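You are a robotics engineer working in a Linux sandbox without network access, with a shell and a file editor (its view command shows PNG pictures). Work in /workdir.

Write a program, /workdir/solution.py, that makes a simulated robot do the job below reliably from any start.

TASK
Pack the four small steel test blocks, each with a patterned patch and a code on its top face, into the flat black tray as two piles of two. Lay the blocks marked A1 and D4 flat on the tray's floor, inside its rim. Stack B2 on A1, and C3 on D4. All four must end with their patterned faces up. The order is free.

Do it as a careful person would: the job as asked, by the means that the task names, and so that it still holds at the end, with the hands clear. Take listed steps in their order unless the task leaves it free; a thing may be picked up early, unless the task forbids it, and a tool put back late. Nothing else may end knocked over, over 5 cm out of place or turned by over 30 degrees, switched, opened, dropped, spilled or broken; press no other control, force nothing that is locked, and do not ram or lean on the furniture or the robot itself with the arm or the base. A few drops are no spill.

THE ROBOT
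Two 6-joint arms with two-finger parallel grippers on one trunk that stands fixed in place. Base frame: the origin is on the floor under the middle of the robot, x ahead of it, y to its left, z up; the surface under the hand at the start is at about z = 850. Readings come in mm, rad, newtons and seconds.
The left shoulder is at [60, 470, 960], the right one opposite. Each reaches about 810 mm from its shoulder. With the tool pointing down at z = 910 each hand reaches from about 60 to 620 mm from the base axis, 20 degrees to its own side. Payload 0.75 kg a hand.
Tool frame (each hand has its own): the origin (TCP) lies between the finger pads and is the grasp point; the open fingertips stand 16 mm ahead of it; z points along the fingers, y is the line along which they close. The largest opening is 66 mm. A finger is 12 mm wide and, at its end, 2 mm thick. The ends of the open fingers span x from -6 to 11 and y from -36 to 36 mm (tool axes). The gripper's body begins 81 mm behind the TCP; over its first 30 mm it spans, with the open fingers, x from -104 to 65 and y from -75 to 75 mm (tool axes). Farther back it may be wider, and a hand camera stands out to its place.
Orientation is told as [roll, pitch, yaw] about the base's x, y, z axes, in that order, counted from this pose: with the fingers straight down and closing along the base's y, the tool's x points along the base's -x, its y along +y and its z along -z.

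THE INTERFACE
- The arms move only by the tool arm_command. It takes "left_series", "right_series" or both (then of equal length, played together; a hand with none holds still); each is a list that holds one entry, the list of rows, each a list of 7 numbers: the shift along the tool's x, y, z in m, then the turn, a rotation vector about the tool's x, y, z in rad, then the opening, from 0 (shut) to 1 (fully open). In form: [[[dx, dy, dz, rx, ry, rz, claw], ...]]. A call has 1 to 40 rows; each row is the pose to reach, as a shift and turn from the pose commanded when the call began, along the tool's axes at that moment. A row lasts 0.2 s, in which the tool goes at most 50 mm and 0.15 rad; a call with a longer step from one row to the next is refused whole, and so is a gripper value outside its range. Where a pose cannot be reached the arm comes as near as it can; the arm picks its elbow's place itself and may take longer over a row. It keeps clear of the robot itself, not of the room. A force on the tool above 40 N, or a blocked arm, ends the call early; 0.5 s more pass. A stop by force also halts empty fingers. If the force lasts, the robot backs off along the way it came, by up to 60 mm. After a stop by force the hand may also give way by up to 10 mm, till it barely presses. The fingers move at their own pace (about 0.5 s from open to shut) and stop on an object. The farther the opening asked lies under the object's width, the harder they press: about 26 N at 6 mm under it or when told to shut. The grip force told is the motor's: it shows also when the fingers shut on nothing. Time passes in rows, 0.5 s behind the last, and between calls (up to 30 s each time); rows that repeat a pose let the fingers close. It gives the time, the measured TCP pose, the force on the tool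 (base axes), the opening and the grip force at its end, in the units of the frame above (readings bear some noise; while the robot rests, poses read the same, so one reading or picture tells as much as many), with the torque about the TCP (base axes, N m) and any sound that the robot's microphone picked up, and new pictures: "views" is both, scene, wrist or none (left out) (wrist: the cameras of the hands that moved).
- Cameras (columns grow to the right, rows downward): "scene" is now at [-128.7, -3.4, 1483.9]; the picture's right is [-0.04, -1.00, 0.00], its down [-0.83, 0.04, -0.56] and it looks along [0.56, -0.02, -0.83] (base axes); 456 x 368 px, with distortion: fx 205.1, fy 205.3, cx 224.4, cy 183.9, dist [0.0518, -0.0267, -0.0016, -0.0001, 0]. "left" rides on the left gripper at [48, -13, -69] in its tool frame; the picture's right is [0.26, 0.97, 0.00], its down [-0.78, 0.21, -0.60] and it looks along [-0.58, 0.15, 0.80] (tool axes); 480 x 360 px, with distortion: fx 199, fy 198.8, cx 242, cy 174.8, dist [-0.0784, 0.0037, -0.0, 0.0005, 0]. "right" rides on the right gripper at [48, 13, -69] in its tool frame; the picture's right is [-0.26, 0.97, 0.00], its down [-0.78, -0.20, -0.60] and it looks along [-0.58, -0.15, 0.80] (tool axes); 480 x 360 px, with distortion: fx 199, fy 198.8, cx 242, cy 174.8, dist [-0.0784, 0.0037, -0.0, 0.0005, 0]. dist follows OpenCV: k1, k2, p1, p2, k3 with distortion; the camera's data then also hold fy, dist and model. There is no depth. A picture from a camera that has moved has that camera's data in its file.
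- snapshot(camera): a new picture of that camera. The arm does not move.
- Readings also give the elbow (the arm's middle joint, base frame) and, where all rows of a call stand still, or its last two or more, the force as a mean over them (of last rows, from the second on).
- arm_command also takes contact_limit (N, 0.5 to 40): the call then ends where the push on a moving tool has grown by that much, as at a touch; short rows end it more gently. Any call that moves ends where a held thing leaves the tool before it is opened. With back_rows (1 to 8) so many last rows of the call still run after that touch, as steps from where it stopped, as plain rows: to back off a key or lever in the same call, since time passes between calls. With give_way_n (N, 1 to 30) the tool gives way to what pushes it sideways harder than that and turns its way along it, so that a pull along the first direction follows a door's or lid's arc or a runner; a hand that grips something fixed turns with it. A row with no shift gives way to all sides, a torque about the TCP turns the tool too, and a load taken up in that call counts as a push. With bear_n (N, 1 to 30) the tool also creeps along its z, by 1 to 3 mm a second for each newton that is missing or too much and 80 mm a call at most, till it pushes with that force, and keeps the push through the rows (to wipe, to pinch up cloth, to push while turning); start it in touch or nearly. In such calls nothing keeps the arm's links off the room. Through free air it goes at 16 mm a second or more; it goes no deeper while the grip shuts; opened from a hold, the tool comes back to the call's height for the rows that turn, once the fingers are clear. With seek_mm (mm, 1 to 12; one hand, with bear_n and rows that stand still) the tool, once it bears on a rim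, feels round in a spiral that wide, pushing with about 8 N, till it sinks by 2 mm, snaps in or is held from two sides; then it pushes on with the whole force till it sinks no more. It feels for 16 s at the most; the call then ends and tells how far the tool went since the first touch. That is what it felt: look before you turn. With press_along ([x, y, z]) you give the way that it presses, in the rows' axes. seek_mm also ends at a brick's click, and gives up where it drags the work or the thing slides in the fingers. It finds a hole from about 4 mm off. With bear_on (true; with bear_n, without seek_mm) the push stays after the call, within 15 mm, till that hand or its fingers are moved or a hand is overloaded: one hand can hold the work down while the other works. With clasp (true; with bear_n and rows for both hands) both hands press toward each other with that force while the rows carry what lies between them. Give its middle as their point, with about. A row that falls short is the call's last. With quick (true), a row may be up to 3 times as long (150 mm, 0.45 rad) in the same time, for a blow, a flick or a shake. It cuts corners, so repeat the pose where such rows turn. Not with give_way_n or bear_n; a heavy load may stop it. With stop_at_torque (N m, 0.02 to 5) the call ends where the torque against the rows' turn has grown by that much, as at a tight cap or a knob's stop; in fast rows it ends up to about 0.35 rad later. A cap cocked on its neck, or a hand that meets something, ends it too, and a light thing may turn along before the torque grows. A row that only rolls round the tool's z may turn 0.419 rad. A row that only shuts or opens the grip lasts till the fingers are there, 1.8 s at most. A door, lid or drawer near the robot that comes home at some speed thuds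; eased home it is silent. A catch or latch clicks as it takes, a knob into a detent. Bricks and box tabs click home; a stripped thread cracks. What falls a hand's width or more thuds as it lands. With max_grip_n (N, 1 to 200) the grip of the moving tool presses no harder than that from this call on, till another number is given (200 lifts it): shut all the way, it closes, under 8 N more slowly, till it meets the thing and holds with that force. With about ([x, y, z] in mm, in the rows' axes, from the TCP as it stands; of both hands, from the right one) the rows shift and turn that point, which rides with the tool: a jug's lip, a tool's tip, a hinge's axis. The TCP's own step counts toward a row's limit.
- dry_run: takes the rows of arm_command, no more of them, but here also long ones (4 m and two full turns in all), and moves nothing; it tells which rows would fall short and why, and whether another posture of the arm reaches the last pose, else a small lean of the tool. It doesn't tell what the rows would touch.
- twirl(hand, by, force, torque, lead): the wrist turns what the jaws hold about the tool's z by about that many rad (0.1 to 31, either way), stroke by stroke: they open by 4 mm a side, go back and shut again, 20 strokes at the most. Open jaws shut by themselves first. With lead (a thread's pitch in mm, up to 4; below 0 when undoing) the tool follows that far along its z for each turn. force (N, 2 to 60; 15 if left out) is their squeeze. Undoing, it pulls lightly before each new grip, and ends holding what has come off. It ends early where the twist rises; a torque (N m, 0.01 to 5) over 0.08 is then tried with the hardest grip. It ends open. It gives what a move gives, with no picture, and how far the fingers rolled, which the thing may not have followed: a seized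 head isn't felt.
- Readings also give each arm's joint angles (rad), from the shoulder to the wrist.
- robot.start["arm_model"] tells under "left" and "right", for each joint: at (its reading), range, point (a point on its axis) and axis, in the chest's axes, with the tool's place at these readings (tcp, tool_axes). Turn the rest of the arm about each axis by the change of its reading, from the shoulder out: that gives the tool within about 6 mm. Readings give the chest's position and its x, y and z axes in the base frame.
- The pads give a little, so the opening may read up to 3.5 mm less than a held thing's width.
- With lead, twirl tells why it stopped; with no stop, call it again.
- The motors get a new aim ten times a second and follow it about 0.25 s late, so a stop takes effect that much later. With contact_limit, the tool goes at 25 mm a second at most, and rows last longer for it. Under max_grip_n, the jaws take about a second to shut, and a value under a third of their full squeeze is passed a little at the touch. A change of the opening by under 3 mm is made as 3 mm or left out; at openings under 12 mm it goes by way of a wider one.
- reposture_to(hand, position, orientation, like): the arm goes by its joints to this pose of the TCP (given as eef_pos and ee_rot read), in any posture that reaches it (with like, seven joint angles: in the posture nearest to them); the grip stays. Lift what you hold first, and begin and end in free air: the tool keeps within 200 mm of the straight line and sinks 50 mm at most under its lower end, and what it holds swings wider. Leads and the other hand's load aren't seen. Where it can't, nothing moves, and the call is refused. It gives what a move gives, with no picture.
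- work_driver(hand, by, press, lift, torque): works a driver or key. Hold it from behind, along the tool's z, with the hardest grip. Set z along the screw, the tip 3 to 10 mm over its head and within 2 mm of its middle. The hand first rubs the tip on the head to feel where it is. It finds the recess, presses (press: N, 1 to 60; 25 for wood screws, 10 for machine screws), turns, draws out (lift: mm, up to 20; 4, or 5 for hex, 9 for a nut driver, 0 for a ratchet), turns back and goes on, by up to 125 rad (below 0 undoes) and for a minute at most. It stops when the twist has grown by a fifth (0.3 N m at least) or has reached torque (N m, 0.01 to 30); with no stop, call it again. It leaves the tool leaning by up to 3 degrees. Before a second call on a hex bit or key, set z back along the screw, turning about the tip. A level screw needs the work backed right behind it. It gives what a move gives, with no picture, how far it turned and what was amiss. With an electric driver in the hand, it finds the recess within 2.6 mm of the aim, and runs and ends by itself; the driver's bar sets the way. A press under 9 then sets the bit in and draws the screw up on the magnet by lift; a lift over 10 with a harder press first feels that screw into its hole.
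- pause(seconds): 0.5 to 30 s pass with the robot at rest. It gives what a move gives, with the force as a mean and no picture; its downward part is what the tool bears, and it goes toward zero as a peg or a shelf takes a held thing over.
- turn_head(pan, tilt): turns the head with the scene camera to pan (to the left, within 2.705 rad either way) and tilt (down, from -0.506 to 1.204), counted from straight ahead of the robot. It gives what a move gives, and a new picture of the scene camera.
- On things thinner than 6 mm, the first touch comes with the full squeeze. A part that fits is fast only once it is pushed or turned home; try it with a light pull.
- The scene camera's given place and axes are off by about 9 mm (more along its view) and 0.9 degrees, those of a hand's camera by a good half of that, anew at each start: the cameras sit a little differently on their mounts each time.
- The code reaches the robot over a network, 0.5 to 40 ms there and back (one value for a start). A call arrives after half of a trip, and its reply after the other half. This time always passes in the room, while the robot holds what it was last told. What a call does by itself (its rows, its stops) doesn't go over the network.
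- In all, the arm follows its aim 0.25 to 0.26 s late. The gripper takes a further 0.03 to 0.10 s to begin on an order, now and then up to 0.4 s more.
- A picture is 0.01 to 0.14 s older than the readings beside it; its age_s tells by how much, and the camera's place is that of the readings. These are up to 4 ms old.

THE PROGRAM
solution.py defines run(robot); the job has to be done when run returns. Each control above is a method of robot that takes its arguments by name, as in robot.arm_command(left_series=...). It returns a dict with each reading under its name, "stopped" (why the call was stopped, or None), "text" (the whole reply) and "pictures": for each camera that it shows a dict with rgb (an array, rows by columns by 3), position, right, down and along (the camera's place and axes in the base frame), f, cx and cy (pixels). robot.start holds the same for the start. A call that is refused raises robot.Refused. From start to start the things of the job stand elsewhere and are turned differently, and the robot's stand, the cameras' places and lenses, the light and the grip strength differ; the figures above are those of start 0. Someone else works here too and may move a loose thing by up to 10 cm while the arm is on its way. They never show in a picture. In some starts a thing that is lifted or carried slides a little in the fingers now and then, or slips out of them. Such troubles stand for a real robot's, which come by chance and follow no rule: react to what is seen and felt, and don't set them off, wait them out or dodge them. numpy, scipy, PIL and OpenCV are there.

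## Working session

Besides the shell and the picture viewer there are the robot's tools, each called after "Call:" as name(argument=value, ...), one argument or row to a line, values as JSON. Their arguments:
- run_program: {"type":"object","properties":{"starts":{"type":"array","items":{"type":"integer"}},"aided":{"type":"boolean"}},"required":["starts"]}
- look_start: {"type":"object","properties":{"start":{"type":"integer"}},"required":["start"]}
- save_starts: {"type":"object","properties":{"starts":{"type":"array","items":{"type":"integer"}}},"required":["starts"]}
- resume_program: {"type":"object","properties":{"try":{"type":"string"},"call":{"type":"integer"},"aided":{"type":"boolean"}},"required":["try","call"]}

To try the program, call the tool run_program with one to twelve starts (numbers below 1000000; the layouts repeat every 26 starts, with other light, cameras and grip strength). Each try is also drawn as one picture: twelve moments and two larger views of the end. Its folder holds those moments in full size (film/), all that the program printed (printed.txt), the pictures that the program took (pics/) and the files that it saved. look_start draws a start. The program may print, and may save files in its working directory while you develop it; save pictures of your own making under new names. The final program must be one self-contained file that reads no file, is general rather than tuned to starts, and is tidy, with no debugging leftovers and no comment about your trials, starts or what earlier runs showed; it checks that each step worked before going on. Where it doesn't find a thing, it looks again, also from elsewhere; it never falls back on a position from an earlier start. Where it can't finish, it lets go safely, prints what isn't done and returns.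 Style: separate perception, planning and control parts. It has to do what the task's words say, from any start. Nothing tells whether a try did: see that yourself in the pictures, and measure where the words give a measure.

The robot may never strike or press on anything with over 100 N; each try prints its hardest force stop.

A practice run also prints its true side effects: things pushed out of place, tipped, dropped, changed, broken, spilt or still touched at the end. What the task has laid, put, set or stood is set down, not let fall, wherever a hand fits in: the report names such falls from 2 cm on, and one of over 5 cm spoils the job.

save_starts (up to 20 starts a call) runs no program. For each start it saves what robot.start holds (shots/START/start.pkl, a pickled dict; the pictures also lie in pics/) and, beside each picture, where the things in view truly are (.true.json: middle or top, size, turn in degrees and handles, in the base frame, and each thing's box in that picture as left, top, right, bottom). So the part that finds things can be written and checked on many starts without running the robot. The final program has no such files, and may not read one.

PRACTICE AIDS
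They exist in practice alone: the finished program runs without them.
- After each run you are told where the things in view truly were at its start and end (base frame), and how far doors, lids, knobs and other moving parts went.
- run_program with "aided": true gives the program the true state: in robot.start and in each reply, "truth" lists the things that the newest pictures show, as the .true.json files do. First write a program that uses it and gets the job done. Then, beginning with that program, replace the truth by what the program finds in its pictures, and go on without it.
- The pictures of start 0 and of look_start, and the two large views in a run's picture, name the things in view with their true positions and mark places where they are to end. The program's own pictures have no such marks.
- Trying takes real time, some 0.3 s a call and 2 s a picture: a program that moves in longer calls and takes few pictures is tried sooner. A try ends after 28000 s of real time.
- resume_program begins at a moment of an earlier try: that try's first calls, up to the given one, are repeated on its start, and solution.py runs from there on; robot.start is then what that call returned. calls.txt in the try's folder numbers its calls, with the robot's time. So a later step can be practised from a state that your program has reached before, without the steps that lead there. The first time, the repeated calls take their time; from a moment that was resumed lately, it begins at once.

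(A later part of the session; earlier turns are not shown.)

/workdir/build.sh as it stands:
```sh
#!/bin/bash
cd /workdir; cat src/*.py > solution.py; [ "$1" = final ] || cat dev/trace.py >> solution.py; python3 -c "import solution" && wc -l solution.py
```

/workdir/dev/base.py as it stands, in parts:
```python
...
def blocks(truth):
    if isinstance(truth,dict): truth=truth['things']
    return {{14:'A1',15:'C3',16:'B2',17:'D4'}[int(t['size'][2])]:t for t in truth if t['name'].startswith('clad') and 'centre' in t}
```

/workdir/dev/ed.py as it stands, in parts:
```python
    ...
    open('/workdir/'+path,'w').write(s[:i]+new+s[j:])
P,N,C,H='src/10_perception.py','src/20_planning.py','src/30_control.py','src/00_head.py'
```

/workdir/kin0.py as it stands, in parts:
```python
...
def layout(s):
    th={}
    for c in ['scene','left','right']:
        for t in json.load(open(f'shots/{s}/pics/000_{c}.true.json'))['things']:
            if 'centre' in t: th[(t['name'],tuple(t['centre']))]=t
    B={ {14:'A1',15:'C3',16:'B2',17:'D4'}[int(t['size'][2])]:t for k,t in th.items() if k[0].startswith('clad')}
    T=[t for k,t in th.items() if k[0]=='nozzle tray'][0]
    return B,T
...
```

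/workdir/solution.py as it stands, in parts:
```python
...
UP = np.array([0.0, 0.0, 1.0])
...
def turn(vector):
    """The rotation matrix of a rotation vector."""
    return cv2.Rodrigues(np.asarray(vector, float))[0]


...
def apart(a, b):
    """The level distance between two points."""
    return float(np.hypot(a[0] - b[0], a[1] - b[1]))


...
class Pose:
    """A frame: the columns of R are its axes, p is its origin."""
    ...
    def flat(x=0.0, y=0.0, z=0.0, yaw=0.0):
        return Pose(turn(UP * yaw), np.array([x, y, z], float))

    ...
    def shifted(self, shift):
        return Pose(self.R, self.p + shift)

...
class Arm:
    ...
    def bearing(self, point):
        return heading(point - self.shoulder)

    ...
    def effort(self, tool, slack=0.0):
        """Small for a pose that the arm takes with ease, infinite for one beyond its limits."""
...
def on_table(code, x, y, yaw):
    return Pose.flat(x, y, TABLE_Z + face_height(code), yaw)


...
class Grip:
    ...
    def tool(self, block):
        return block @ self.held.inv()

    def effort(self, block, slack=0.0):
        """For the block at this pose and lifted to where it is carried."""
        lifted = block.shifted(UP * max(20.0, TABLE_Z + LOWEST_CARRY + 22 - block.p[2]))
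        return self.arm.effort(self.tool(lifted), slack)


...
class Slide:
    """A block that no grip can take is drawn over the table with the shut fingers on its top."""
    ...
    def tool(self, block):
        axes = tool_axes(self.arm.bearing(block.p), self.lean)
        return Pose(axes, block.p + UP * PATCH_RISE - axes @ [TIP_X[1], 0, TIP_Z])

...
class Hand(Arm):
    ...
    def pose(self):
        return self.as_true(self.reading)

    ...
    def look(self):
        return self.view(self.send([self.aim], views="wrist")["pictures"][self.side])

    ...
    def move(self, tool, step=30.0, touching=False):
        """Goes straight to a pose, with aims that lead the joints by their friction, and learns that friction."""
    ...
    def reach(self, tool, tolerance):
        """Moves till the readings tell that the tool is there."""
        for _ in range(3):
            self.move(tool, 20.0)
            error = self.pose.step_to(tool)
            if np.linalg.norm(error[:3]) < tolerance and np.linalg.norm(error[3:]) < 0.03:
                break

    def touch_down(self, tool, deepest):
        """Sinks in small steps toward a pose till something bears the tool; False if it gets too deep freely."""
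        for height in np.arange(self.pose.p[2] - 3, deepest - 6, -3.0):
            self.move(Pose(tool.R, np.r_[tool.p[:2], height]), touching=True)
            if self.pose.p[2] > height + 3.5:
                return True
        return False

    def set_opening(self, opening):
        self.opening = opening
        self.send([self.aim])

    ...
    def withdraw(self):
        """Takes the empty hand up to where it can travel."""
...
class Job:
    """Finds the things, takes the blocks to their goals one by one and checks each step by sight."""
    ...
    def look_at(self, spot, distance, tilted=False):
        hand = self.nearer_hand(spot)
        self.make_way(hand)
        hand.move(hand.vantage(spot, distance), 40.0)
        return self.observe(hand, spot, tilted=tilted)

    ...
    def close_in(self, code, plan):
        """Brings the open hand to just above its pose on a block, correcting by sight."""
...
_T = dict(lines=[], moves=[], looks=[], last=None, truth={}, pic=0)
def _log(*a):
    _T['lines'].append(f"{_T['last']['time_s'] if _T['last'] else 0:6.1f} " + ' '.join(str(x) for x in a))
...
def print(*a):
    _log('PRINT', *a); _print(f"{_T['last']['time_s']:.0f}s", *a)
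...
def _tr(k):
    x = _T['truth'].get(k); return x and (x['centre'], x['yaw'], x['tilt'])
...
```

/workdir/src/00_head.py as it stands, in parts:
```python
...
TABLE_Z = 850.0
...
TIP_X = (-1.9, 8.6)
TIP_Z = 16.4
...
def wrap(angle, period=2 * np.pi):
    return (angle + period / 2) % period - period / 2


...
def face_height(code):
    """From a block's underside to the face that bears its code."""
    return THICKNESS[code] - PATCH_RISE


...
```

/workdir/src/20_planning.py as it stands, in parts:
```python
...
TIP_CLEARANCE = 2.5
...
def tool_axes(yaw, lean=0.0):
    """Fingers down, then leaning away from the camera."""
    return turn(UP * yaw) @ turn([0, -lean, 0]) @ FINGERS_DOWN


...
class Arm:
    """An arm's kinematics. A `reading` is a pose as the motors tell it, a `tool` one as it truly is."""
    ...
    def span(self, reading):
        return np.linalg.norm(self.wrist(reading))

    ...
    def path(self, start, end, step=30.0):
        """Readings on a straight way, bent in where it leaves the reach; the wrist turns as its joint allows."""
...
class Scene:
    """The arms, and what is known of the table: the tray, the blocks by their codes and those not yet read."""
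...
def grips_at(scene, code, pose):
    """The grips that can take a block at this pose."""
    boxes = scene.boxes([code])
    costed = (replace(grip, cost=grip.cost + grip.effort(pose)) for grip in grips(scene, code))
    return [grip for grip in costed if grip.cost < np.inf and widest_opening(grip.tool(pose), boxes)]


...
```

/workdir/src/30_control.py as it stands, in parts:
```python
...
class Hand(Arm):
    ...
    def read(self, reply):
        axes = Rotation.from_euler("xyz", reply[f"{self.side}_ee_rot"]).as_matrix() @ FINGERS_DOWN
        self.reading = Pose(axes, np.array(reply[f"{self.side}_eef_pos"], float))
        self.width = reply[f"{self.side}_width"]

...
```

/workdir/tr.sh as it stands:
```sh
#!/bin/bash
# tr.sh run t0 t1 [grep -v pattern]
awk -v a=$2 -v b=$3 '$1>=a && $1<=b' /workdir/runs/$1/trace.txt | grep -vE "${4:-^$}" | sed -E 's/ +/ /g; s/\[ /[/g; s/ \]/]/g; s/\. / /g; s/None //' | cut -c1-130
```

```bash
cd /workdir; ./tr.sh 008_start18 199 262 "level by|tray None" | head -70; ./tr.sh 008_start0 91 125 "level by|tray None"
```

```text
 199.4 crept [0.2 0.1 2.]
 199.4 look 30 l [368.6 28.3 998.3] 
 199.4 block D4 [451.6 18.8 867.6] y-82.6 t0.7 view 1.00 agr 1.00 ([453.0, 17.0, 862.0], 98.0, 0)
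 199.4 block B2 [373.1 0.8 881.7] y-81.9 t1.4 view 1.00 agr 0.98 ([375.0, -1.0, 876.0], 98.0, 0)
 199.4 block [589.8 -35.3 861.2] y99.5 t2.0 view 1.00 agr 0.83 
 199.4 PLACED B2 True off [2.6 1.1 1.7] y0.2 t0.4 ([375.0, -1.0, 876.0], 98.0, 0)
 199.4 SLIDE C3 right lean 40 [-101.9 -80.7 -0.] [596.8 -45.1 863.5] y98.6 t0.0
 205.1 move l [300 470 1060.] err [-1.3 -0.1 -0.5] [-0.8 -0.1 -0.3] span 385 F 9 Fz -9
 208.1 move r [548.3 -83.4 952.] err [-3.1 3.4 0.3] [0.3 0.2 0.2] span 516 F 17 Fz -0
 208.8 look 31 r [546.1 -78.7 952.] 
 208.8 block C3 [599.9 -49.6 852.5] y97.5 t0.7 view 1.00 agr 1.00 ([593.0, -37.0, 857.0], -80.0, 0)
 210.8 move r [582.6 -63.1 906.1] err [-2.3 -0.3 -2.6] [-0.2 0.2 -0.] span 542 F 22 Fz -0
 211.6 look 32 r [580.8 -63.2 903.5] 
 211.6 block C3 [600.6 -48 864.4] y97.6 t0.1 view 1.00 agr 0.88 ([593.0, -37.0, 857.0], -80.0, 0)
 214.7 move r [597.4 -50.5 898.1] err [-0.4 -1.8 -1.9] [-0.2 0.1 0.] span 560 F 25 Fz -1
 215.4 move r [597.4 -50.5 888.1] err [-0.5 -0.3 -3.4] [0.2 0.3 -0.4] span 559 F 7 Fz 5
 216.1 move r [597.4 -50.5 881.6] err [0.5 1.3 2.9] [0.7 -0.4 0.1] span 559 F 15 Fz 10
 216.9 move r [597.4 -50.5 878.6] err [0.4 1.4 6.1] [0.5 -0.1 0.1] span 559 F 25 Fz 3
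 217.9 move r [597.8 -49.1 870.7] err [2.6 2.3 13.5] [0.9 -1 0.] span 559 F 14 Fz 13
 221.2 move r [495.9 -129.8 870.7] err [-1 2.4 -0.7] [0.2 0.1 0.3] span 429 F 16 Fz -4
 222.1 move r [494.9 -127.4 890.] err [1.6 0.5 2.] [-0.1 0.1 -0.] span 435 F 9 Fz -9
 223.2 move r [478.9 -141.2 918.7] err [-1.3 1.2 -0.6] [0.1 0.1 0.1] span 419 F 17 Fz -6
 224.5 move r [466.6 -149.1 935.] err [-1.1 -0.3 -0.1] [-0.3 0.1 0.1] span 410 F 15 Fz -4
 226.2 move r [486.8 -137.9 1012.8] err [-0 1.4 0.1] [0.2 -0.3 -0.2] span 579 F 24 Fz -7
 226.9 look 33 r [487 -136.4 1013.4] 
 226.9 block D4 [453.4 15.9 869.] y-82.7 t0.8 view 1.00 agr 1.00 ([453.0, 17.0, 862.0], 98.0, 0)
 226.9 block C3 [562.3 -61.8 860.5] y100.0 t0.6 view 1.00 agr 1.00 ([561.0, -59.0, 857.0], -80.0, 0)
 226.9 block B2 [374 -0.2 880.4] y-82.4 t0.4 view 0.92 agr 1.00 ([375.0, -1.0, 876.0], 98.0, 0)
 226.9 SLIDE C3 right lean 30 [-85.6 -69.1 -0.] [566.4 -61.1 863.5] y100.0 t0.0
 235.7 move r [530.8 -89.9 961.4] err [-0.6 0.9 1.6] [0.2 0.1 -0.] span 540 F 15 Fz 4
 236.4 look 34 r [530.5 -88.6 962.7] 
 236.4 block C3 [567.8 -65.9 864.7] y98.2 t1.0 view 1.00 agr 0.98 ([561.0, -59.0, 857.0], -80.0, 0)
 236.4 block [461.4 15.9 868.9] y-84.1 t1.7 view 0.73 agr 1.00 
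 238.7 move r [553.8 -76.3 909.5] err [0 2.4 -0.8] [-0.1 -0.3 0.4] span 548 F 20 Fz -0
 239.4 look 35 r [554.4 -73.6 908.3] 
 239.4 block C3 [565.8 -66.7 864.1] y97.8 t0.3 view 1.00 agr 1.00 ([561.0, -59.0, 857.0], -80.0, 0)
 241.9 move r [565 -67.2 898.5] err [-0 0.6 -1.4] [0 0 0.1] span 559 F 24 Fz -1
 242.7 move r [565 -67.2 888.5] err [0.2 0.3 -2.5] [-0.2 0.2 0.] span 557 F 7 Fz 6
 243.4 move r [565 -67.2 883.1] err [1.3 0.9 2.4] [0.5 -0.3 0.3] span 556 F 20 Fz 6
 244.1 move r [565 -67.2 880.1] err [2.5 1.2 4.9] [0.7 -0.9 -0.] span 555 F 19 Fz 13
 245.0 move r [567.5 -66 871.] err [3.3 2.5 14.1] [1 -1.3 0.1] span 554 F 14 Fz 13
 248.0 move r [481.9 -135.1 871.] err [-1.2 2.6 0.5] [0.2 -0 0.3] span 444 F 17 Fz -4
 248.9 move r [480.7 -132.5 891.5] err [0 -0.2 2.1] [-0 0 -0.] span 449 F 9 Fz -9
 250.0 move r [466.6 -144.2 923.5] err [-2.5 -0.5 -0.6] [-0.1 0.3 0.2] span 438 F 17 Fz -4
 251.3 move r [458.5 -149.3 935.] err [-1.6 -0.7 0.3] [-0.3 0.3 0.3] span 435 F 15 Fz -4
 253.8 move r [300 -470 1060.] err [1 -0.8 2.6] [0.1 -0.8 0.7] span 386 F 8 Fz -8
 256.8 move l [446.8 30.1 957.] err [-5.8 -1.5 0.8] [-0 0.1 0.] span 576 F 23 Fz -6
 257.5 look 36 l [441.6 27.6 957.5] 
 257.5 block D4 [452.8 17.5 868.2] y-82.8 t1.5 view 1.00 agr 1.00 ([453.0, 17.0, 862.0], 98.0, 0)
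 257.5 block B2 [373.9 -1 880.5] y-82.0 t0.9 view 0.67 agr 1.00 ([375.0, -1.0, 876.0], 98.0, 0)
 257.5 block [548.4 -71 861.9] y98.6 t2.0 view 1.00 agr 0.77 
 91.6 look 17 r [310.7 -161.1 999.] 
 91.6 block A1 [316.6 -82.7 867.2] y3.3 t0.1 view 1.00 agr 1.00 ([314.0, -83.0, 861.0], -173.0, 0)
 91.6 block C3 [328.8 -163.5 883.4] y-176.8 t0.5 view 1.00 agr 1.00 ([330.0, -163.0, 878.0], 7.0, 0)
 91.6 PLACED C3 True off [-5 -1.5 -1.8] y-0.7 t1.1 ([330.0, -163.0, 878.0], 7.0, 0)
 91.6 SLIDE B2 right lean 35 [-91.1 -61.7 -0.] [614.9 -94.1 864.5] y160.8 t0.0
 96.8 move r [570.2 -124.4 958.1] err [0.4 0.5 -1.1] [0 0.1 -0.] span 527 F 20 Fz -1
 97.6 look 18 r [571.1 -123.6 957.1] 
 97.6 block B2 [615.4 -95.9 862.5] y161.0 t0.2 view 1.00 agr 1.00 ([613.0, -93.0, 858.0], -16.0, 0)
 99.6 move r [599.3 -107.1 908.9] err [1.1 0.5 -1.] [-0.1 0.2 -0.] span 548 F 23 Fz 0
 100.4 look 19 r [601.1 -106.2 907.6] 
 100.4 block B2 [614.6 -94.4 865.4] y160.9 t0.2 view 1.00 agr 0.94 ([613.0, -93.0, 858.0], -16.0, 0)
 102.9 move r [612.8 -95.6 899.4] err [-3 -0.2 -2.3] [-0.1 0.7 0.3] span 562 F 25 Fz -2
 103.6 move r [612.8 -95.6 899.4] err [1.1 1.1 -0.1] [0 -0.2 -0.2] span 564 F 25 Fz 0
 104.7 move r [612.8 -95.6 889.4] err [-0.3 0.1 -2.3] [0.1 0 0.3] span 560 F 9 Fz 7
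 105.4 move r [612.8 -95.6 884.1] err [0.5 0.1 2.1] [0.4 -0.3 -0.1] span 560 F 11 Fz 7
 106.2 move r [612.8 -95.6 881.1] err [0.9 0.5 5.1] [0.1 -0.3 0.1] span 561 F 25 Fz 3
 107.1 move r [613.7 -95.1 872.2] err [2.8 2.7 13.8] [0.9 -1.2 -0.1] span 560 F 17 Fz 12
 110.1 move r [522.6 -156.8 872.2] err [4.8 3.6 13.7] [1.2 -1.8 0.2] span 451 F 19 Fz 4
 111.0 move r [527.4 -153.2 905.9] err [-0.5 -1.3 -3.3] [-0.1 0.3 -0.4] span 454 F 10 Fz -10
 112.2 move r [509.4 -166.3 930.5] err [-1.3 -1.3 -1.7] [-0.2 0.2 0.2] span 440 F 18 Fz -3
 112.9 move r [504.2 -170.2 935.] err [0.1 -1.6 -0.7] [-0.2 0.3 -0.5] span 438 F 16 Fz -3
 114.6 move r [510 -165.2 1013.6] err [0.6 -0 -0.6] [0 -0.3 -0.1] span 579 F 26 Fz -9
 115.4 look 20 r [510.4 -165 1013.5] 
 115.4 block B2 [545.6 -145.9 861.6] y158.3 t2.4 view 1.00 agr 1.00 ([542.0, -141.0, 858.0], -18.0, 0)
 115.4 TAKE B2 right lean 15 [541.2 -141.3 864.5] y158.3 t0.0
 120.4 move r [519.8 -132.8 957.5] err [-0.6 1.5 -0.7] [0.1 0.5 0.1] span 576 F 29 Fz -7
 121.1 look 21 r [519.3 -131.2 956.7] 
 121.1 block B2 [541 -141.6 864.9] y158.6 t2.0 view 1.00 agr 1.00 ([542.0, -141.0, 858.0], -18.0, 0)
 123.2 move r [532.8 -141.8 899.5] err [0.8 2.6 1.3] [0.3 -0 -0.2] span 559 F 8 Fz 6
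 124.0 look 22 r [533.5 -139.5 900.2] 
 124.0 block B2 [541.2 -142.8 865.4] y158.4 t0.5 view 1.00 agr 1.00 ([542.0, -141.0, 858.0], -18.0, 0)
```

```bash
cd /workdir; cat > dev/e4.py <<'E'

def run(robot):
    job = Job(robot); sc = job.scene; hand = job.hands[1]
    things = robot.start['truth']; things = things['things'] if isinstance(things, dict) else things
    sc.tray = Pose.flat(413, 10, 850, 0.1)
    cands = [(k, x) for k, x in _T['truth'].items() if k != 'tray']
    code, x = max((c for c in cands if c[1]['centre'][1] < 0), key=lambda c: apart(c[1]['centre'], hand.shoulder))
    sc.blocks[code] = on_table(code, *x['centre'][:2], np.radians(x['yaw']) + np.pi)
    for depth, L in ((DEPTH, 60), (DEPTH, -60), (14, 60), (DEPTH, -60), (22, 60)):
        b = sc.blocks[code]
        lean = next(l for l in np.radians(range(0, 56, 5)) if Slide(hand, l).effort(b.shifted(max(0, -L) * turn(UP * hand.bearing(b.p))[:, 0]), -10) < np.inf)
        slide = Slide(hand, lean, -L * turn(UP * hand.bearing(b.p))[:, 0])
        job.close_in(code, slide)
        before = np.array(_tr(code)[0])
        block = sc.blocks[code]; tool = slide.tool(block)
        hand.set_opening(0.0)
        hand.reach(tool.shifted(UP * 15), 3.0)
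        hand.move(tool.shifted(UP * 5), 10.0)
        hand.touch_down(tool, tool.p[2] - 8)
        p0 = hand.pose
        pressed = hand.pose.shifted(-UP * (depth if L > 0 else 12))
        try:
            hand.move(pressed, 10.0, touching=True)
            for k in (1, 2, 3):
                hand.move(pressed.shifted(slide.shift * k / 3), 10.0, touching=True)
        except Trouble as t: print(t)
        p1 = hand.pose; F = _T['last']['right_force']
        hand.move(hand.pose.shifted(UP * 20), 15.0, touching=True)
        hand.withdraw()
        job.look_at(block.p + slide.shift, 120)
        print(depth, L, 'lean', round(np.degrees(lean)), 'hand', p1.p - p0.p, 'block', np.array(_tr(code)[0]) - before, F)
    open('trace.txt', 'w').write('\n'.join(_T['lines']) + '\n')
DEPTH = 32
E
./build.sh; cat dev/e4.py >> solution.py
```

```text
1444 solution.py
```

Call:
run_program(
  starts=[18],
  aided=true,
)

```text
start 18: the program ran to its end; ended at 107 s after 91 calls; force stops 0; side effects: none; picture: runs/009_start18/film.png
truly, at the start (base frame, mm): clad test coupon middle [383.0, 142.0, 857.0], turned 140.0 degrees; nozzle tray top [413.0, 10.0, 853.0], turned 6.0 degrees; clad test coupon middle [328.0, -135.0, 858.0], turned 132.0 degrees; clad test coupon middle [490.0, 150.0, 858.0], turned 171.0 degrees; clad test coupon middle [593.0, -37.0, 857.0], turned -80.0 degrees; nozzle tray middle [413.0, 10.0, 857.0], turned 8.0 degrees; black strap clamp middle [656.0, 160.0, 871.0], turned -86.0 degrees
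truly, at the end (base frame, mm): clad test coupon middle [383.0, 142.0, 857.0], turned 140.0 degrees; nozzle tray top [413.0, 10.0, 853.0], turned 6.0 degrees; clad test coupon middle [328.0, -135.0, 858.0], turned 132.0 degrees; clad test coupon middle [490.0, 150.0, 858.0], turned 171.0 degrees; clad test coupon middle [568.0, -55.0, 857.0], turned -81.0 degrees; nozzle tray middle [413.0, 10.0, 857.0], turned 8.0 degrees; dusting brush middle [728.0, 68.0, 858.0], turned 0.0 degrees; safety goggles middle [560.0, 570.0, 887.0], turned -80.0 degrees; black strap clamp middle [656.0, 160.0, 871.0], turned -86.0 degrees; steel parts dish middle [795.0, 165.0, 863.0], turned -90.0 degrees; 28 mm clamp washer middle [815.0, 151.0, 855.0], turned -90.0 degrees; wire brush middle [670.0, 500.0, 870.0], turned -87.0 degrees; 28 mm clamp washer middle [815.0, 185.0, 855.0], turned -90.0 degrees; 22 mm spanner middle [735.0, 248.0, 856.0], turned 0.0 degrees
26s 32 60 lean 40 hand [-38.4 -33.7   0. ] block [-29. -23.   0.] [14.9, 11.1, 8.2]
46s 32 -60 lean 45 hand [ 46.6  37.4 -13.5] block [2. 2. 0.] [-20.8, -14.8, 0.3]
65s 14 60 lean 30 hand [-46.9 -36.   -6.6] block [-21. -16.   0.] [14.2, 10.3, -0.1]
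85s 32 -60 lean 40 hand [47.7 39.5 -0.2] block [42. 33.  0.] [-18.8, -15.0, 6.0]
107s 22 60 lean 40 hand [-44.1 -34.9  -9.2] block [-19. -14.   0.] [12.3, 10.7, 1.4]
```

```bash
cd /workdir; cat > dev/t17.py <<'E'
import sys;sys.path.insert(0,'dev');sys.path.insert(0,'.')
exec(open('src/00_head.py').read());exec(open('src/20_planning.py').read())
from kin0 import layout
for s in range(26):
    B,T=layout(s);sc=Scene([Arm('left'),Arm('right')],Pose.flat(*T['centre'][:2],TABLE_Z,np.radians(T['yaw'])))
    for k,b in B.items(): sc.blocks[k]=on_table(k,*b['centre'][:2],np.radians(b['yaw'])+np.pi)
    for k,p in sc.blocks.items():
        g=grips_at(sc,k,p)
        if g and min(np.degrees(x.held.tilt) for x in g)<33: continue
        o=''
        for a in sc.arms:
            D=apart(p.p,a.shoulder)
            if D>780: continue
            phi=np.degrees(abs(wrap(p.yaw-a.bearing(p.p),np.pi)))
            sp=[]
            for off in (0,25):
              best=(999,0)
              for yaw in (0,np.pi):
                for lean in np.radians(range(0,51,5)):
                    axes=tool_axes(yaw,lean);pad,tip=axes@[np.mean(TIP_X),0,TIP_Z-5],axes@[TIP_X[1],0,TIP_Z]
                    t=p@Pose(axes,np.array([-pad[0]-off*np.cos(yaw),0,TIP_CLEARANCE-face_height(k)-tip[2]]))
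                    best=min(best,(round(a.span(t)),round(np.degrees(lean))))
              sp.append(best)
            ext=min(35/max(np.cos(np.radians(phi)),1e-3),20/max(np.sin(np.radians(phi)),1e-3))
            hk=[]
            for lean in np.radians([40,45,50,55]):
                axes=tool_axes(a.bearing(p.p),lean);tipp=p.p*[1,1,0]+[0,0,TABLE_Z+5]+(ext+14)*turn(UP*a.bearing(p.p))[:,0]
                hk.append(round(a.span(Pose(axes,tipp-axes@[TIP_X[1],0,TIP_Z]))))
            o+=f' | {a.side[0]} D{D:.0f} phi{phi:.0f} grip{sp[0]} end{sp[1]} hook{hk}'
        print(s,k,'ok' if g else '--',o)
E
python3 dev/t17.py
```

```text
0 B2 --  | r D669 phi50 grip(582, 50) end(571, 50) hook[581, 565, 551, 538]
1 B2 --  | r D689 phi55 grip(613, 50) end(604, 50) hook[598, 583, 568, 555]
2 B2 --  | l D763 phi31 grip(632, 50) end(613, 50) hook[687, 672, 658, 645] | r D652 phi52 grip(570, 50) end(559, 50) hook[562, 547, 532, 519]
2 C3 ok  | r D703 phi18 grip(554, 50) end(532, 50) hook[625, 609, 595, 582]
4 B2 ok  | l D654 phi30 grip(523, 50) end(503, 50) hook[580, 564, 550, 537] | r D673 phi60 grip(610, 50) end(603, 50) hook[581, 565, 551, 538]
4 C3 --  | r D650 phi80 grip(645, 40) end(647, 30) hook[556, 540, 526, 513]
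5 B2 ok  | l D634 phi55 grip(559, 50) end(550, 50) hook[544, 528, 514, 501] | r D691 phi36 grip(570, 50) end(552, 50) hook[610, 595, 580, 567]
8 B2 ok  | r D638 phi48 grip(545, 50) end(533, 50) hook[551, 535, 520, 507]
9 C3 ok  | r D680 phi24 grip(539, 50) end(518, 50) hook[603, 588, 573, 560]
11 C3 --  | r D602 phi74 grip(580, 50) end(581, 45) hook[509, 493, 478, 465]
12 B2 --  | l D765 phi15 grip(613, 50) end(590, 50) hook[686, 670, 656, 643] | r D648 phi82 grip(646, 35) end(648, 25) hook[553, 538, 523, 510]
13 B2 ok  | l D709 phi55 grip(632, 50) end(623, 50) hook[619, 603, 589, 576] | r D668 phi31 grip(539, 50) end(520, 50) hook[592, 577, 562, 549]
13 C3 ok  | r D677 phi4 grip(519, 50) end(494, 50) hook[597, 581, 567, 554]
15 B2 ok  | r D638 phi55 grip(563, 50) end(554, 50) hook[548, 532, 518, 505]
17 B2 --  | l D760 phi28 grip(625, 50) end(605, 50) hook[684, 669, 655, 642] | r D692 phi52 grip(609, 50) end(598, 50) hook[603, 587, 573, 560]
18 C3 --  | l D736 phi36 grip(616, 50) end(598, 50) hook[654, 639, 624, 612] | r D687 phi61 grip(626, 50) end(620, 50) hook[595, 579, 565, 552]
19 B2 ok  | l D752 phi73 grip(722, 50) end(720, 50) hook[657, 642, 628, 615] | r D674 phi10 grip(518, 50) end(494, 50) hook[595, 579, 565, 552]
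19 C3 --  | r D711 phi20 grip(564, 50) end(542, 50) hook[633, 617, 603, 590]
20 B2 ok  | l D656 phi30 grip(525, 50) end(506, 50) hook[581, 565, 551, 538] | r D711 phi63 grip(655, 50) end(650, 50) hook[618, 603, 588, 575]
20 C3 --  | r D655 phi63 grip(600, 50) end(594, 50) hook[563, 547, 532, 519]
21 C3 ok  | r D669 phi20 grip(522, 50) end(500, 50) hook[591, 575, 561, 548]
22 B2 --  | r D708 phi59 grip(643, 50) end(635, 50) hook[616, 601, 586, 573]
22 C3 --  | r D595 phi87 grip(603, 10) end(604, 0) hook[501, 485, 470, 457]
24 B2 ok  | r D710 phi15 grip(558, 50) end(535, 50) hook[631, 615, 601, 588]
25 B2 ok  | l D604 phi70 grip(571, 50) end(569, 50) hook[511, 496, 481, 468] | r D742 phi18 grip(594, 50) end(571, 50) hook[664, 649, 634, 622]
```

```bash
cd /workdir; ls runs/009_start18/film; python3 -c "
import cv2
im=cv2.imread('runs/009_start18/film.png');print(im.shape)"
```

```text
00_0s.png
01_11s.png
02_22s.png
03_28s.png
04_39s.png
05_50s.png
06_61s.png
07_74s.png
08_84s.png
09_90s.png
10_101s.png
11_107s.png
(1000, 1280, 3)
```

View /workdir/runs/009_start18/film.png

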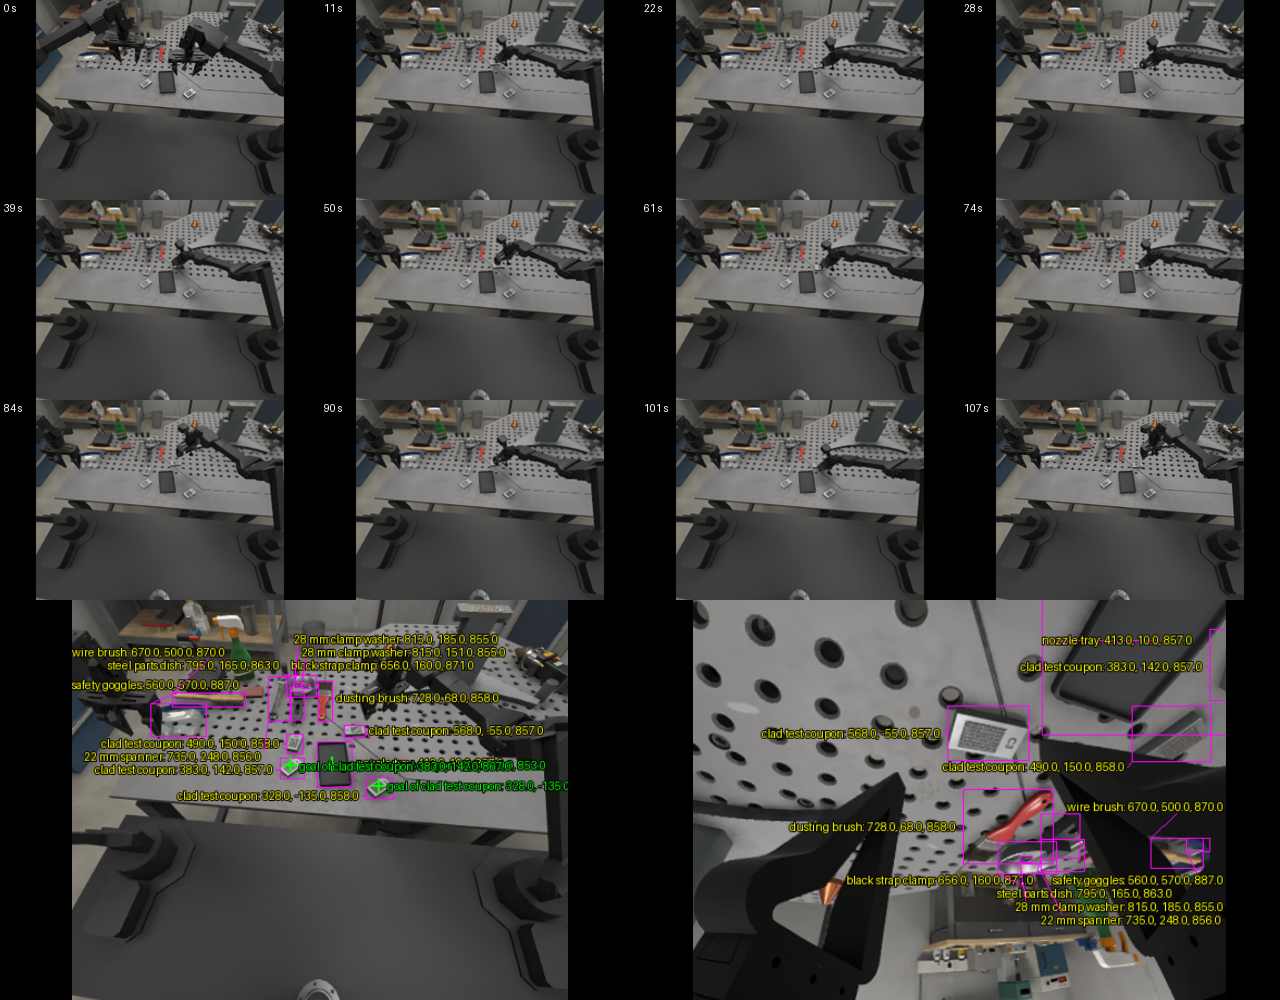

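```bash
cd /workdir; cat > dev/e5.py <<'E'

def run(robot):
    job = Job(robot); sc = job.scene; hand = job.hands[1]; left = job.hands[0]
    sc.tray = Pose.flat(413, 10, 850, 0.1)
    job.look_at(np.array([328., -135, 860]), 100)
    spot = np.array([420., -330, 850])
    hand.set_opening(0.0)
    for lean in (30, 45, 50, 55, 60, 65):
        axes = tool_axes(0.3, np.radians(lean))
        tool = Pose(axes, spot - axes @ [TIP_X[1], 0, TIP_Z])
        hand.reach(tool.shifted(UP * 50), 3.0)
        if lean == 30:
            left.move(Pose(tool_axes(-1.2, 0.9), np.array([380., -120, 930])))
            left.look()
            robot.turn_head(pan=-0.5, tilt=0.9)
        hand.move(tool.shifted(UP * 35), 10.0)
        r = hand.touch_down(tool, tool.p[2] - 12)
        print(lean, r, 'tip', hand.pose([TIP_X[1], 0, TIP_Z]), 'tilt', round(np.degrees(hand.pose.tilt), 1))
        if lean in (45, 60): left.look()
    hand.move(tool.shifted(UP * 60))
    open('trace.txt', 'w').write('\n'.join(_T['lines']) + '\n')
E
./build.sh; cat dev/e5.py >> solution.py
```

```text
1444 solution.py
```

Call:
run_program(
  starts=[18],
  aided=true,
)

```text
start 18: the program crashed; ended at 82 s after 59 calls; force stops 0; side effects: none; picture: runs/010_start18/film.png
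truly, at the start (base frame, mm): clad test coupon middle [383.0, 142.0, 857.0], turned 140.0 degrees; nozzle tray top [413.0, 10.0, 853.0], turned 6.0 degrees; clad test coupon middle [328.0, -135.0, 858.0], turned 132.0 degrees; clad test coupon middle [490.0, 150.0, 858.0], turned 171.0 degrees; clad test coupon middle [593.0, -37.0, 857.0], turned -80.0 degrees; nozzle tray middle [413.0, 10.0, 857.0], turned 8.0 degrees; black strap clamp middle [656.0, 160.0, 871.0], turned -86.0 degrees
truly, at the end (base frame, mm): clad test coupon middle [383.0, 142.0, 857.0], turned 140.0 degrees; nozzle tray top [413.0, 10.0, 853.0], turned 6.0 degrees; clad test coupon middle [328.0, -135.0, 858.0], turned 132.0 degrees; clad test coupon middle [593.0, -37.0, 857.0], turned -80.0 degrees; nozzle tray middle [413.0, 10.0, 857.0], turned 8.0 degrees; dusting brush middle [728.0, 68.0, 858.0], turned 0.0 degrees; black strap clamp middle [656.0, 160.0, 871.0], turned -86.0 degrees
27s 30 True tip [ 419.9 -329.2  858.8] tilt 30.5
40s 45 True tip [ 420.9 -333.1  858. ] tilt 45.6
Traceback (most recent call last):
  File "solution.py", line 1455, in run
    hand.reach(tool.shifted(UP * 50), 3.0)
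    ~~~~~~~~~~^^^^^^^^^^^^^^^^^^^^^^^^^^^^
  File "solution.py", line 1028, in reach
    self.move(tool, 20.0)
    ~~~~~~~~~^^^^^^^^^^^^
  File "solution.py", line 1387, in _m
    try: _move(self, tool, step, touching)
         ~~~~~^^^^^^^^^^^^^^^^^^^^^^^^^^^^
  File "solution.py", line 1020, in move
    self.send(aims)
    ~~~~~~~~~^^^^^^
  File "solution.py", line 1395, in _s
    b = self.reading; r = _send(self, aims, **k)
                          ~~~~~^^^^^^^^^^^^^^^^^
  File "solution.py", line 1005, in send
    raise Trouble(reply["stopped"])
<run_path>.Trouble: stopped in row 4 (right hand): the arm was blocked (hand on something outside); the commanded pose is now the measured one
```

```bash
cd /workdir; cat runs/010_start18/calls.txt | cut -c1-200 | tail -32; ls runs/010_start18/pics; cat runs/010_start18/printed.txt | head -5
```

```text
28 33.6 s arm_command
29 34.4 s arm_command
30 35.1 s arm_command
31 35.9 s arm_command
32 36.6 s arm_command
33 37.4 s arm_command
34 38.1 s arm_command
35 38.8 s arm_command
36 39.5 s arm_command
37 40.2 s arm_command
38 41.0 s arm_command
39 42.9 s arm_command
40 43.8 s arm_command
41 47.9 s arm_command
42 52.1 s arm_command
43 53.9 s arm_command
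44 54.6 s arm_command
45 56.3 s arm_command
46 57.0 s arm_command
47 57.7 s arm_command
48 59.5 s arm_command
49 63.6 s arm_command
50 64.5 s arm_command
51 65.2 s arm_command
52 66.0 s arm_command
53 66.7 s arm_command
54 68.2 s arm_command
55 72.3 s arm_command
56 73.8 s arm_command
57 76.4 s arm_command
58 80.5 s arm_command
59 81.7 s arm_command
000_left.json
000_left.png
000_right.json
000_right.png
000_scene.json
000_scene.png
003_right.json
003_right.png
012_left.json
012_left.png
013_scene.json
013_scene.png
044_left.json
044_left.png
27s 30 True tip [ 419.9 -329.2  858.8] tilt 30.5
40s 45 True tip [ 420.9 -333.1  858. ] tilt 45.6
Traceback (most recent call last):
```

View /workdir/runs/010_start18/film.png

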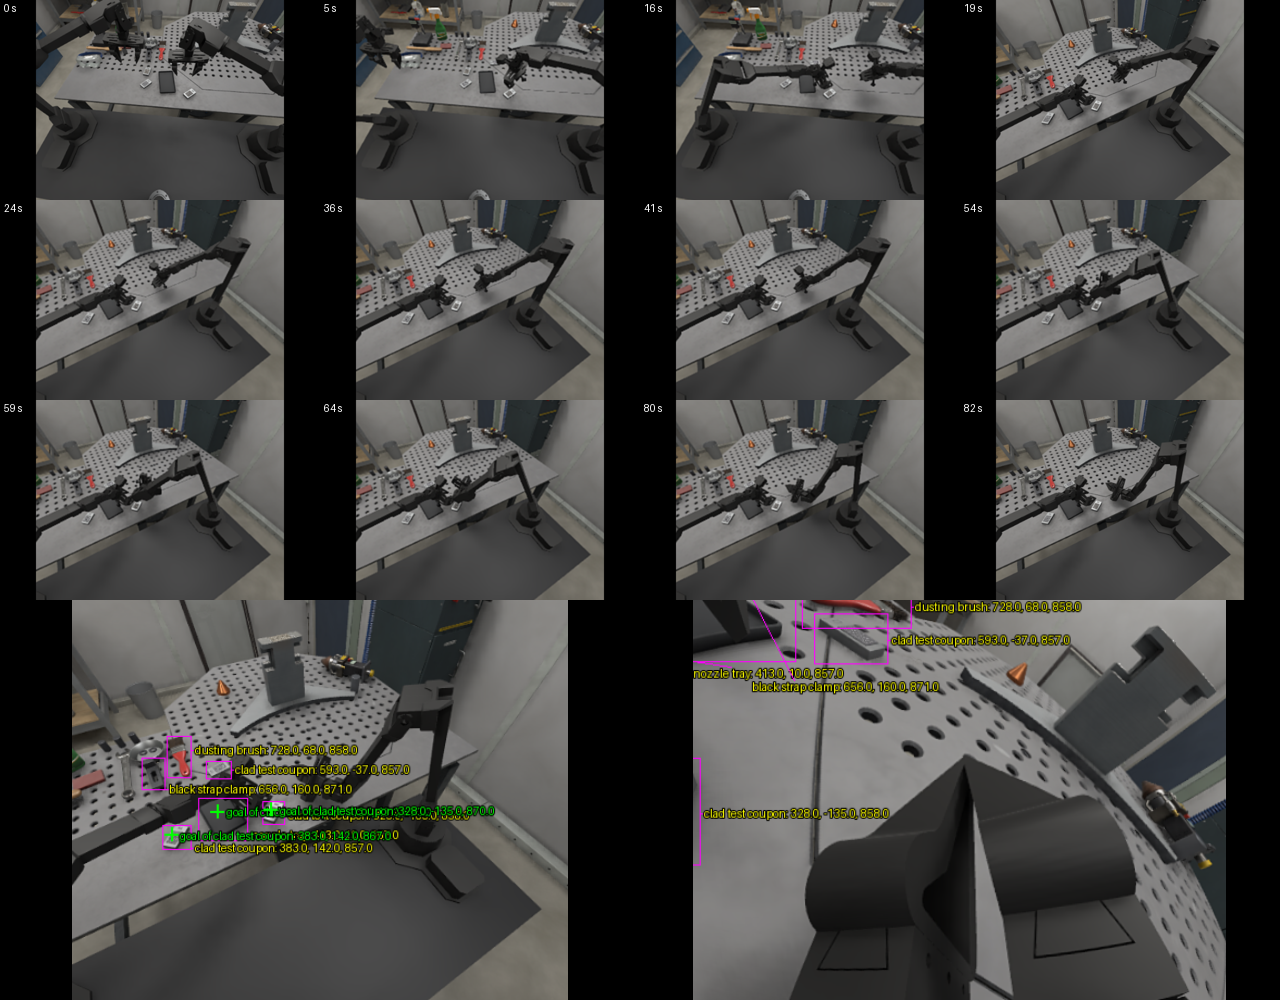

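```bash
cd /workdir; python3 -c "
import cv2,numpy as np
a=[cv2.imread('runs/010_start18/pics/%s_left.png'%n) for n in ('012','044')]
a=[cv2.resize((255*(x/255.)**0.6).astype('uint8'),None,fx=1.6,fy=1.6,interpolation=cv2.INTER_CUBIC) for x in a]
cv2.imwrite('view/a.png',np.hstack(a))"
```

```text
(no output)
```

View /workdir/view/a.png

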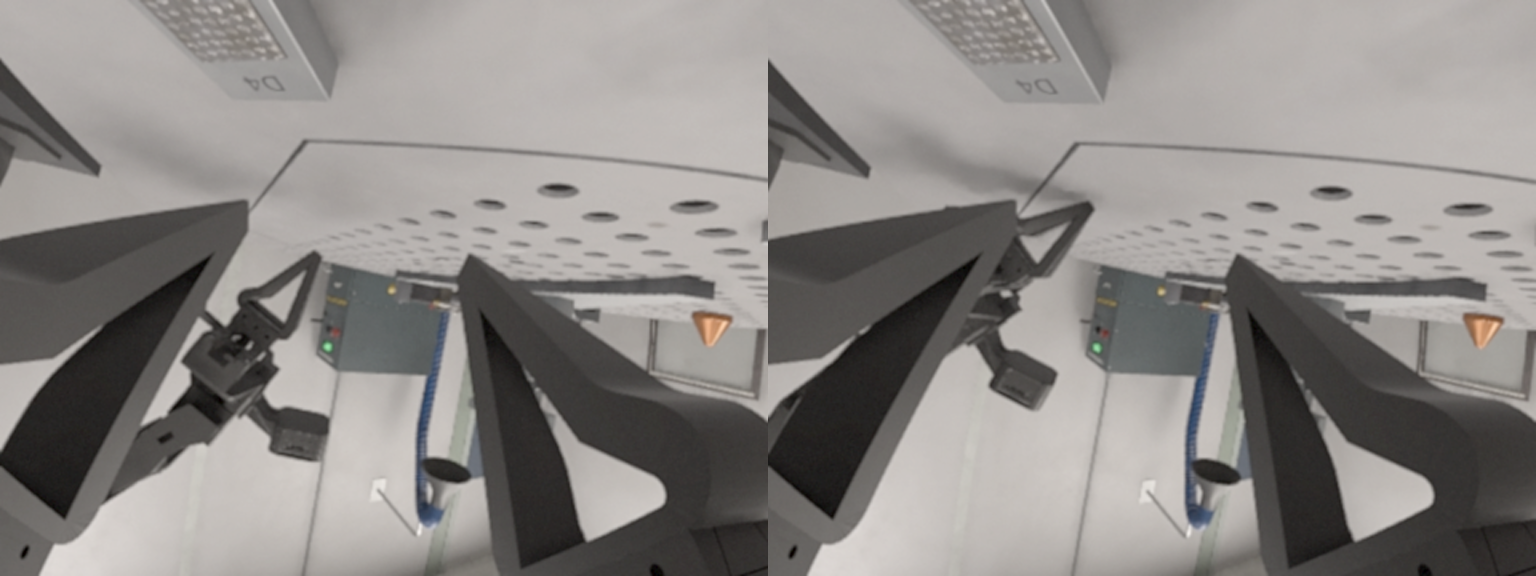

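```bash
cd /workdir; cat > dev/e5.py <<'E'

def run(robot):
    job = Job(robot); sc = job.scene; hand = job.hands[1]; left = job.hands[0]
    sc.tray = Pose.flat(361, -70, 850, 0.1)
    job.look_at(np.array([566., -341, 860]), 100)
    hand.set_opening(0.0)
    b = 0.60
    for lean in (35, 45, 50, 54, 58):
        axes = tool_axes(b, np.radians(lean))
        spot = hand.shoulder * [1, 1, 0] + [0, 0, 850] + turn(UP * b)[:, 0] * (562 + 216 * np.sin(np.radians(lean)))
        tool = Pose(axes, spot - axes @ [TIP_X[1], 0, TIP_Z])
        hand.reach(tool.shifted(UP * 40), 3.0)
        if lean == 35:
            left.move(Pose(tool_axes(-0.8, 0.8), np.array([500., 20, 920])))
            left.look()
        hand.move(tool.shifted(UP * 28), 10.0)
        for h in np.arange(25, -22, -3.):
            hand.move(tool.shifted(UP * h), touching=True)
            if hand.pose.p[2] > tool.p[2] + h + 6: break
        print(lean, 'tip', hand.pose([TIP_X[1], 0, TIP_Z]), 'tilt', round(np.degrees(hand.pose.tilt), 1))
        if lean in (45, 58): left.look()
    hand.move(tool.shifted(UP * 60))
    open('trace.txt', 'w').write('\n'.join(_T['lines']) + '\n')
E
./build.sh; cat dev/e5.py >> solution.py
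```

```text
1444 solution.py
```

Call:
run_program(
  starts=[7],
  aided=true,
)

```text
start 7: the program crashed; ended at 44 s after 42 calls; force stops 1, the hardest at 40 N; side effects: none; picture: runs/011_start7/film.png
truly, at the start (base frame, mm): clad test coupon middle [429.0, 199.0, 857.0], turned -97.0 degrees; nozzle tray top [361.0, -70.0, 853.0], turned -174.0 degrees; clad test coupon middle [416.0, -398.0, 858.0], turned -139.0 degrees; clad test coupon middle [473.0, 86.0, 858.0], turned 68.0 degrees; clad test coupon middle [566.0, -341.0, 857.0], turned -128.0 degrees; nozzle tray middle [361.0, -70.0, 857.0], turned -172.0 degrees; black strap clamp middle [656.0, 110.0, 871.0], turned -86.0 degrees; dusting brush middle [728.0, 18.0, 858.0], turned 0.0 degrees; 22 mm spanner middle [735.0, 198.0, 856.0], turned 0.0 degrees
truly, at the end (base frame, mm): clad test coupon middle [429.0, 199.0, 857.0], turned -97.0 degrees; nozzle tray top [361.0, -70.0, 853.0], turned -174.0 degrees; clad test coupon middle [416.0, -398.0, 858.0], turned -139.0 degrees; clad test coupon middle [473.0, 86.0, 858.0], turned 68.0 degrees; clad test coupon middle [566.0, -341.0, 857.0], turned -128.0 degrees; dusting brush middle [728.0, 18.0, 858.0], turned 0.0 degrees; black strap clamp middle [656.0, 110.0, 871.0], turned -86.0 degrees; nozzle tray middle [361.0, -70.0, 857.0], turned -172.0 degrees; steel parts dish middle [795.0, 115.0, 863.0], turned -90.0 degrees; 22 mm spanner middle [735.0, 198.0, 856.0], turned 0.0 degrees; short stop pin middle [900.0, 150.0, 855.0], turned -90.0 degrees; short stop pin middle [900.0, 200.0, 855.0], turned -90.0 degrees; abrasive pad middle [750.0, 310.0, 856.0]; short stop pin middle [900.0, 250.0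, 855.0], turned -90.0 degrees; wire brush middle [670.0, 450.0, 870.0], turned -87.0 degrees
26s 35 tip [628.2 -81.6 857. ] tilt 35.8
36s 45 tip [651.5 -65.9 857.8] tilt 45.7
Traceback (most recent call last):
  File "solution.py", line 1462, in run
    hand.move(tool.shifted(UP * h), touching=True)
    ~~~~~~~~~^^^^^^^^^^^^^^^^^^^^^^^^^^^^^^^^^^^^^
  File "solution.py", line 1387, in _m
    try: _move(self, tool, step, touching)
         ~~~~~^^^^^^^^^^^^^^^^^^^^^^^^^^^^
  File "solution.py", line 1020, in move
    self.send(aims)
    ~~~~~~~~~^^^^^^
  File "solution.py", line 1395, in _s
    b = self.reading; r = _send(self, aims, **k)
                          ~~~~~^^^^^^^^^^^^^^^^^
  File "solution.py", line 1005, in send
    raise Trouble(reply["stopped"])
<run_path>.Trouble: stopped in row 1 (right hand): the force on the tool passed its limit at 40 N (the readings are from after the stop); the commanded pose is now the measured one
```

```bash
cd /workdir; python3 - <<'E'
s=open('dev/e5.py').read()
s=s.replace("""            hand.move(tool.shifted(UP * h), touching=True)
""","""            try: hand.move(tool.shifted(UP * h), touching=True)
            except Trouble as t: print('stop', h); break
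            _log(_T['last']['right_force'], _T['last']['right_wrist_torque'], _T['last']['right_joint angles'])
""").replace("(35, 45, 50, 54, 58)","(45, 50, 54, 58)").replace("lean == 35","lean == 45").replace("562 +","555 +").replace("(45, 58)","(45, 54)")
open('dev/e5.py','w').write(s)
E
./build.sh; cat dev/e5.py >> solution.py
python3 -c "
import cv2,numpy as np,glob
a=[cv2.imread(n) for n in sorted(glob.glob('runs/011_start7/pics/*left.png'))[1:]]
a=[cv2.resize((255*(x/255.)**0.6).astype('uint8'),None,fx=1.6,fy=1.6,interpolation=cv2.INTER_CUBIC) for x in a]
cv2.imwrite('view/a.png',np.hstack(a))"
```

```text
1444 solution.py
```

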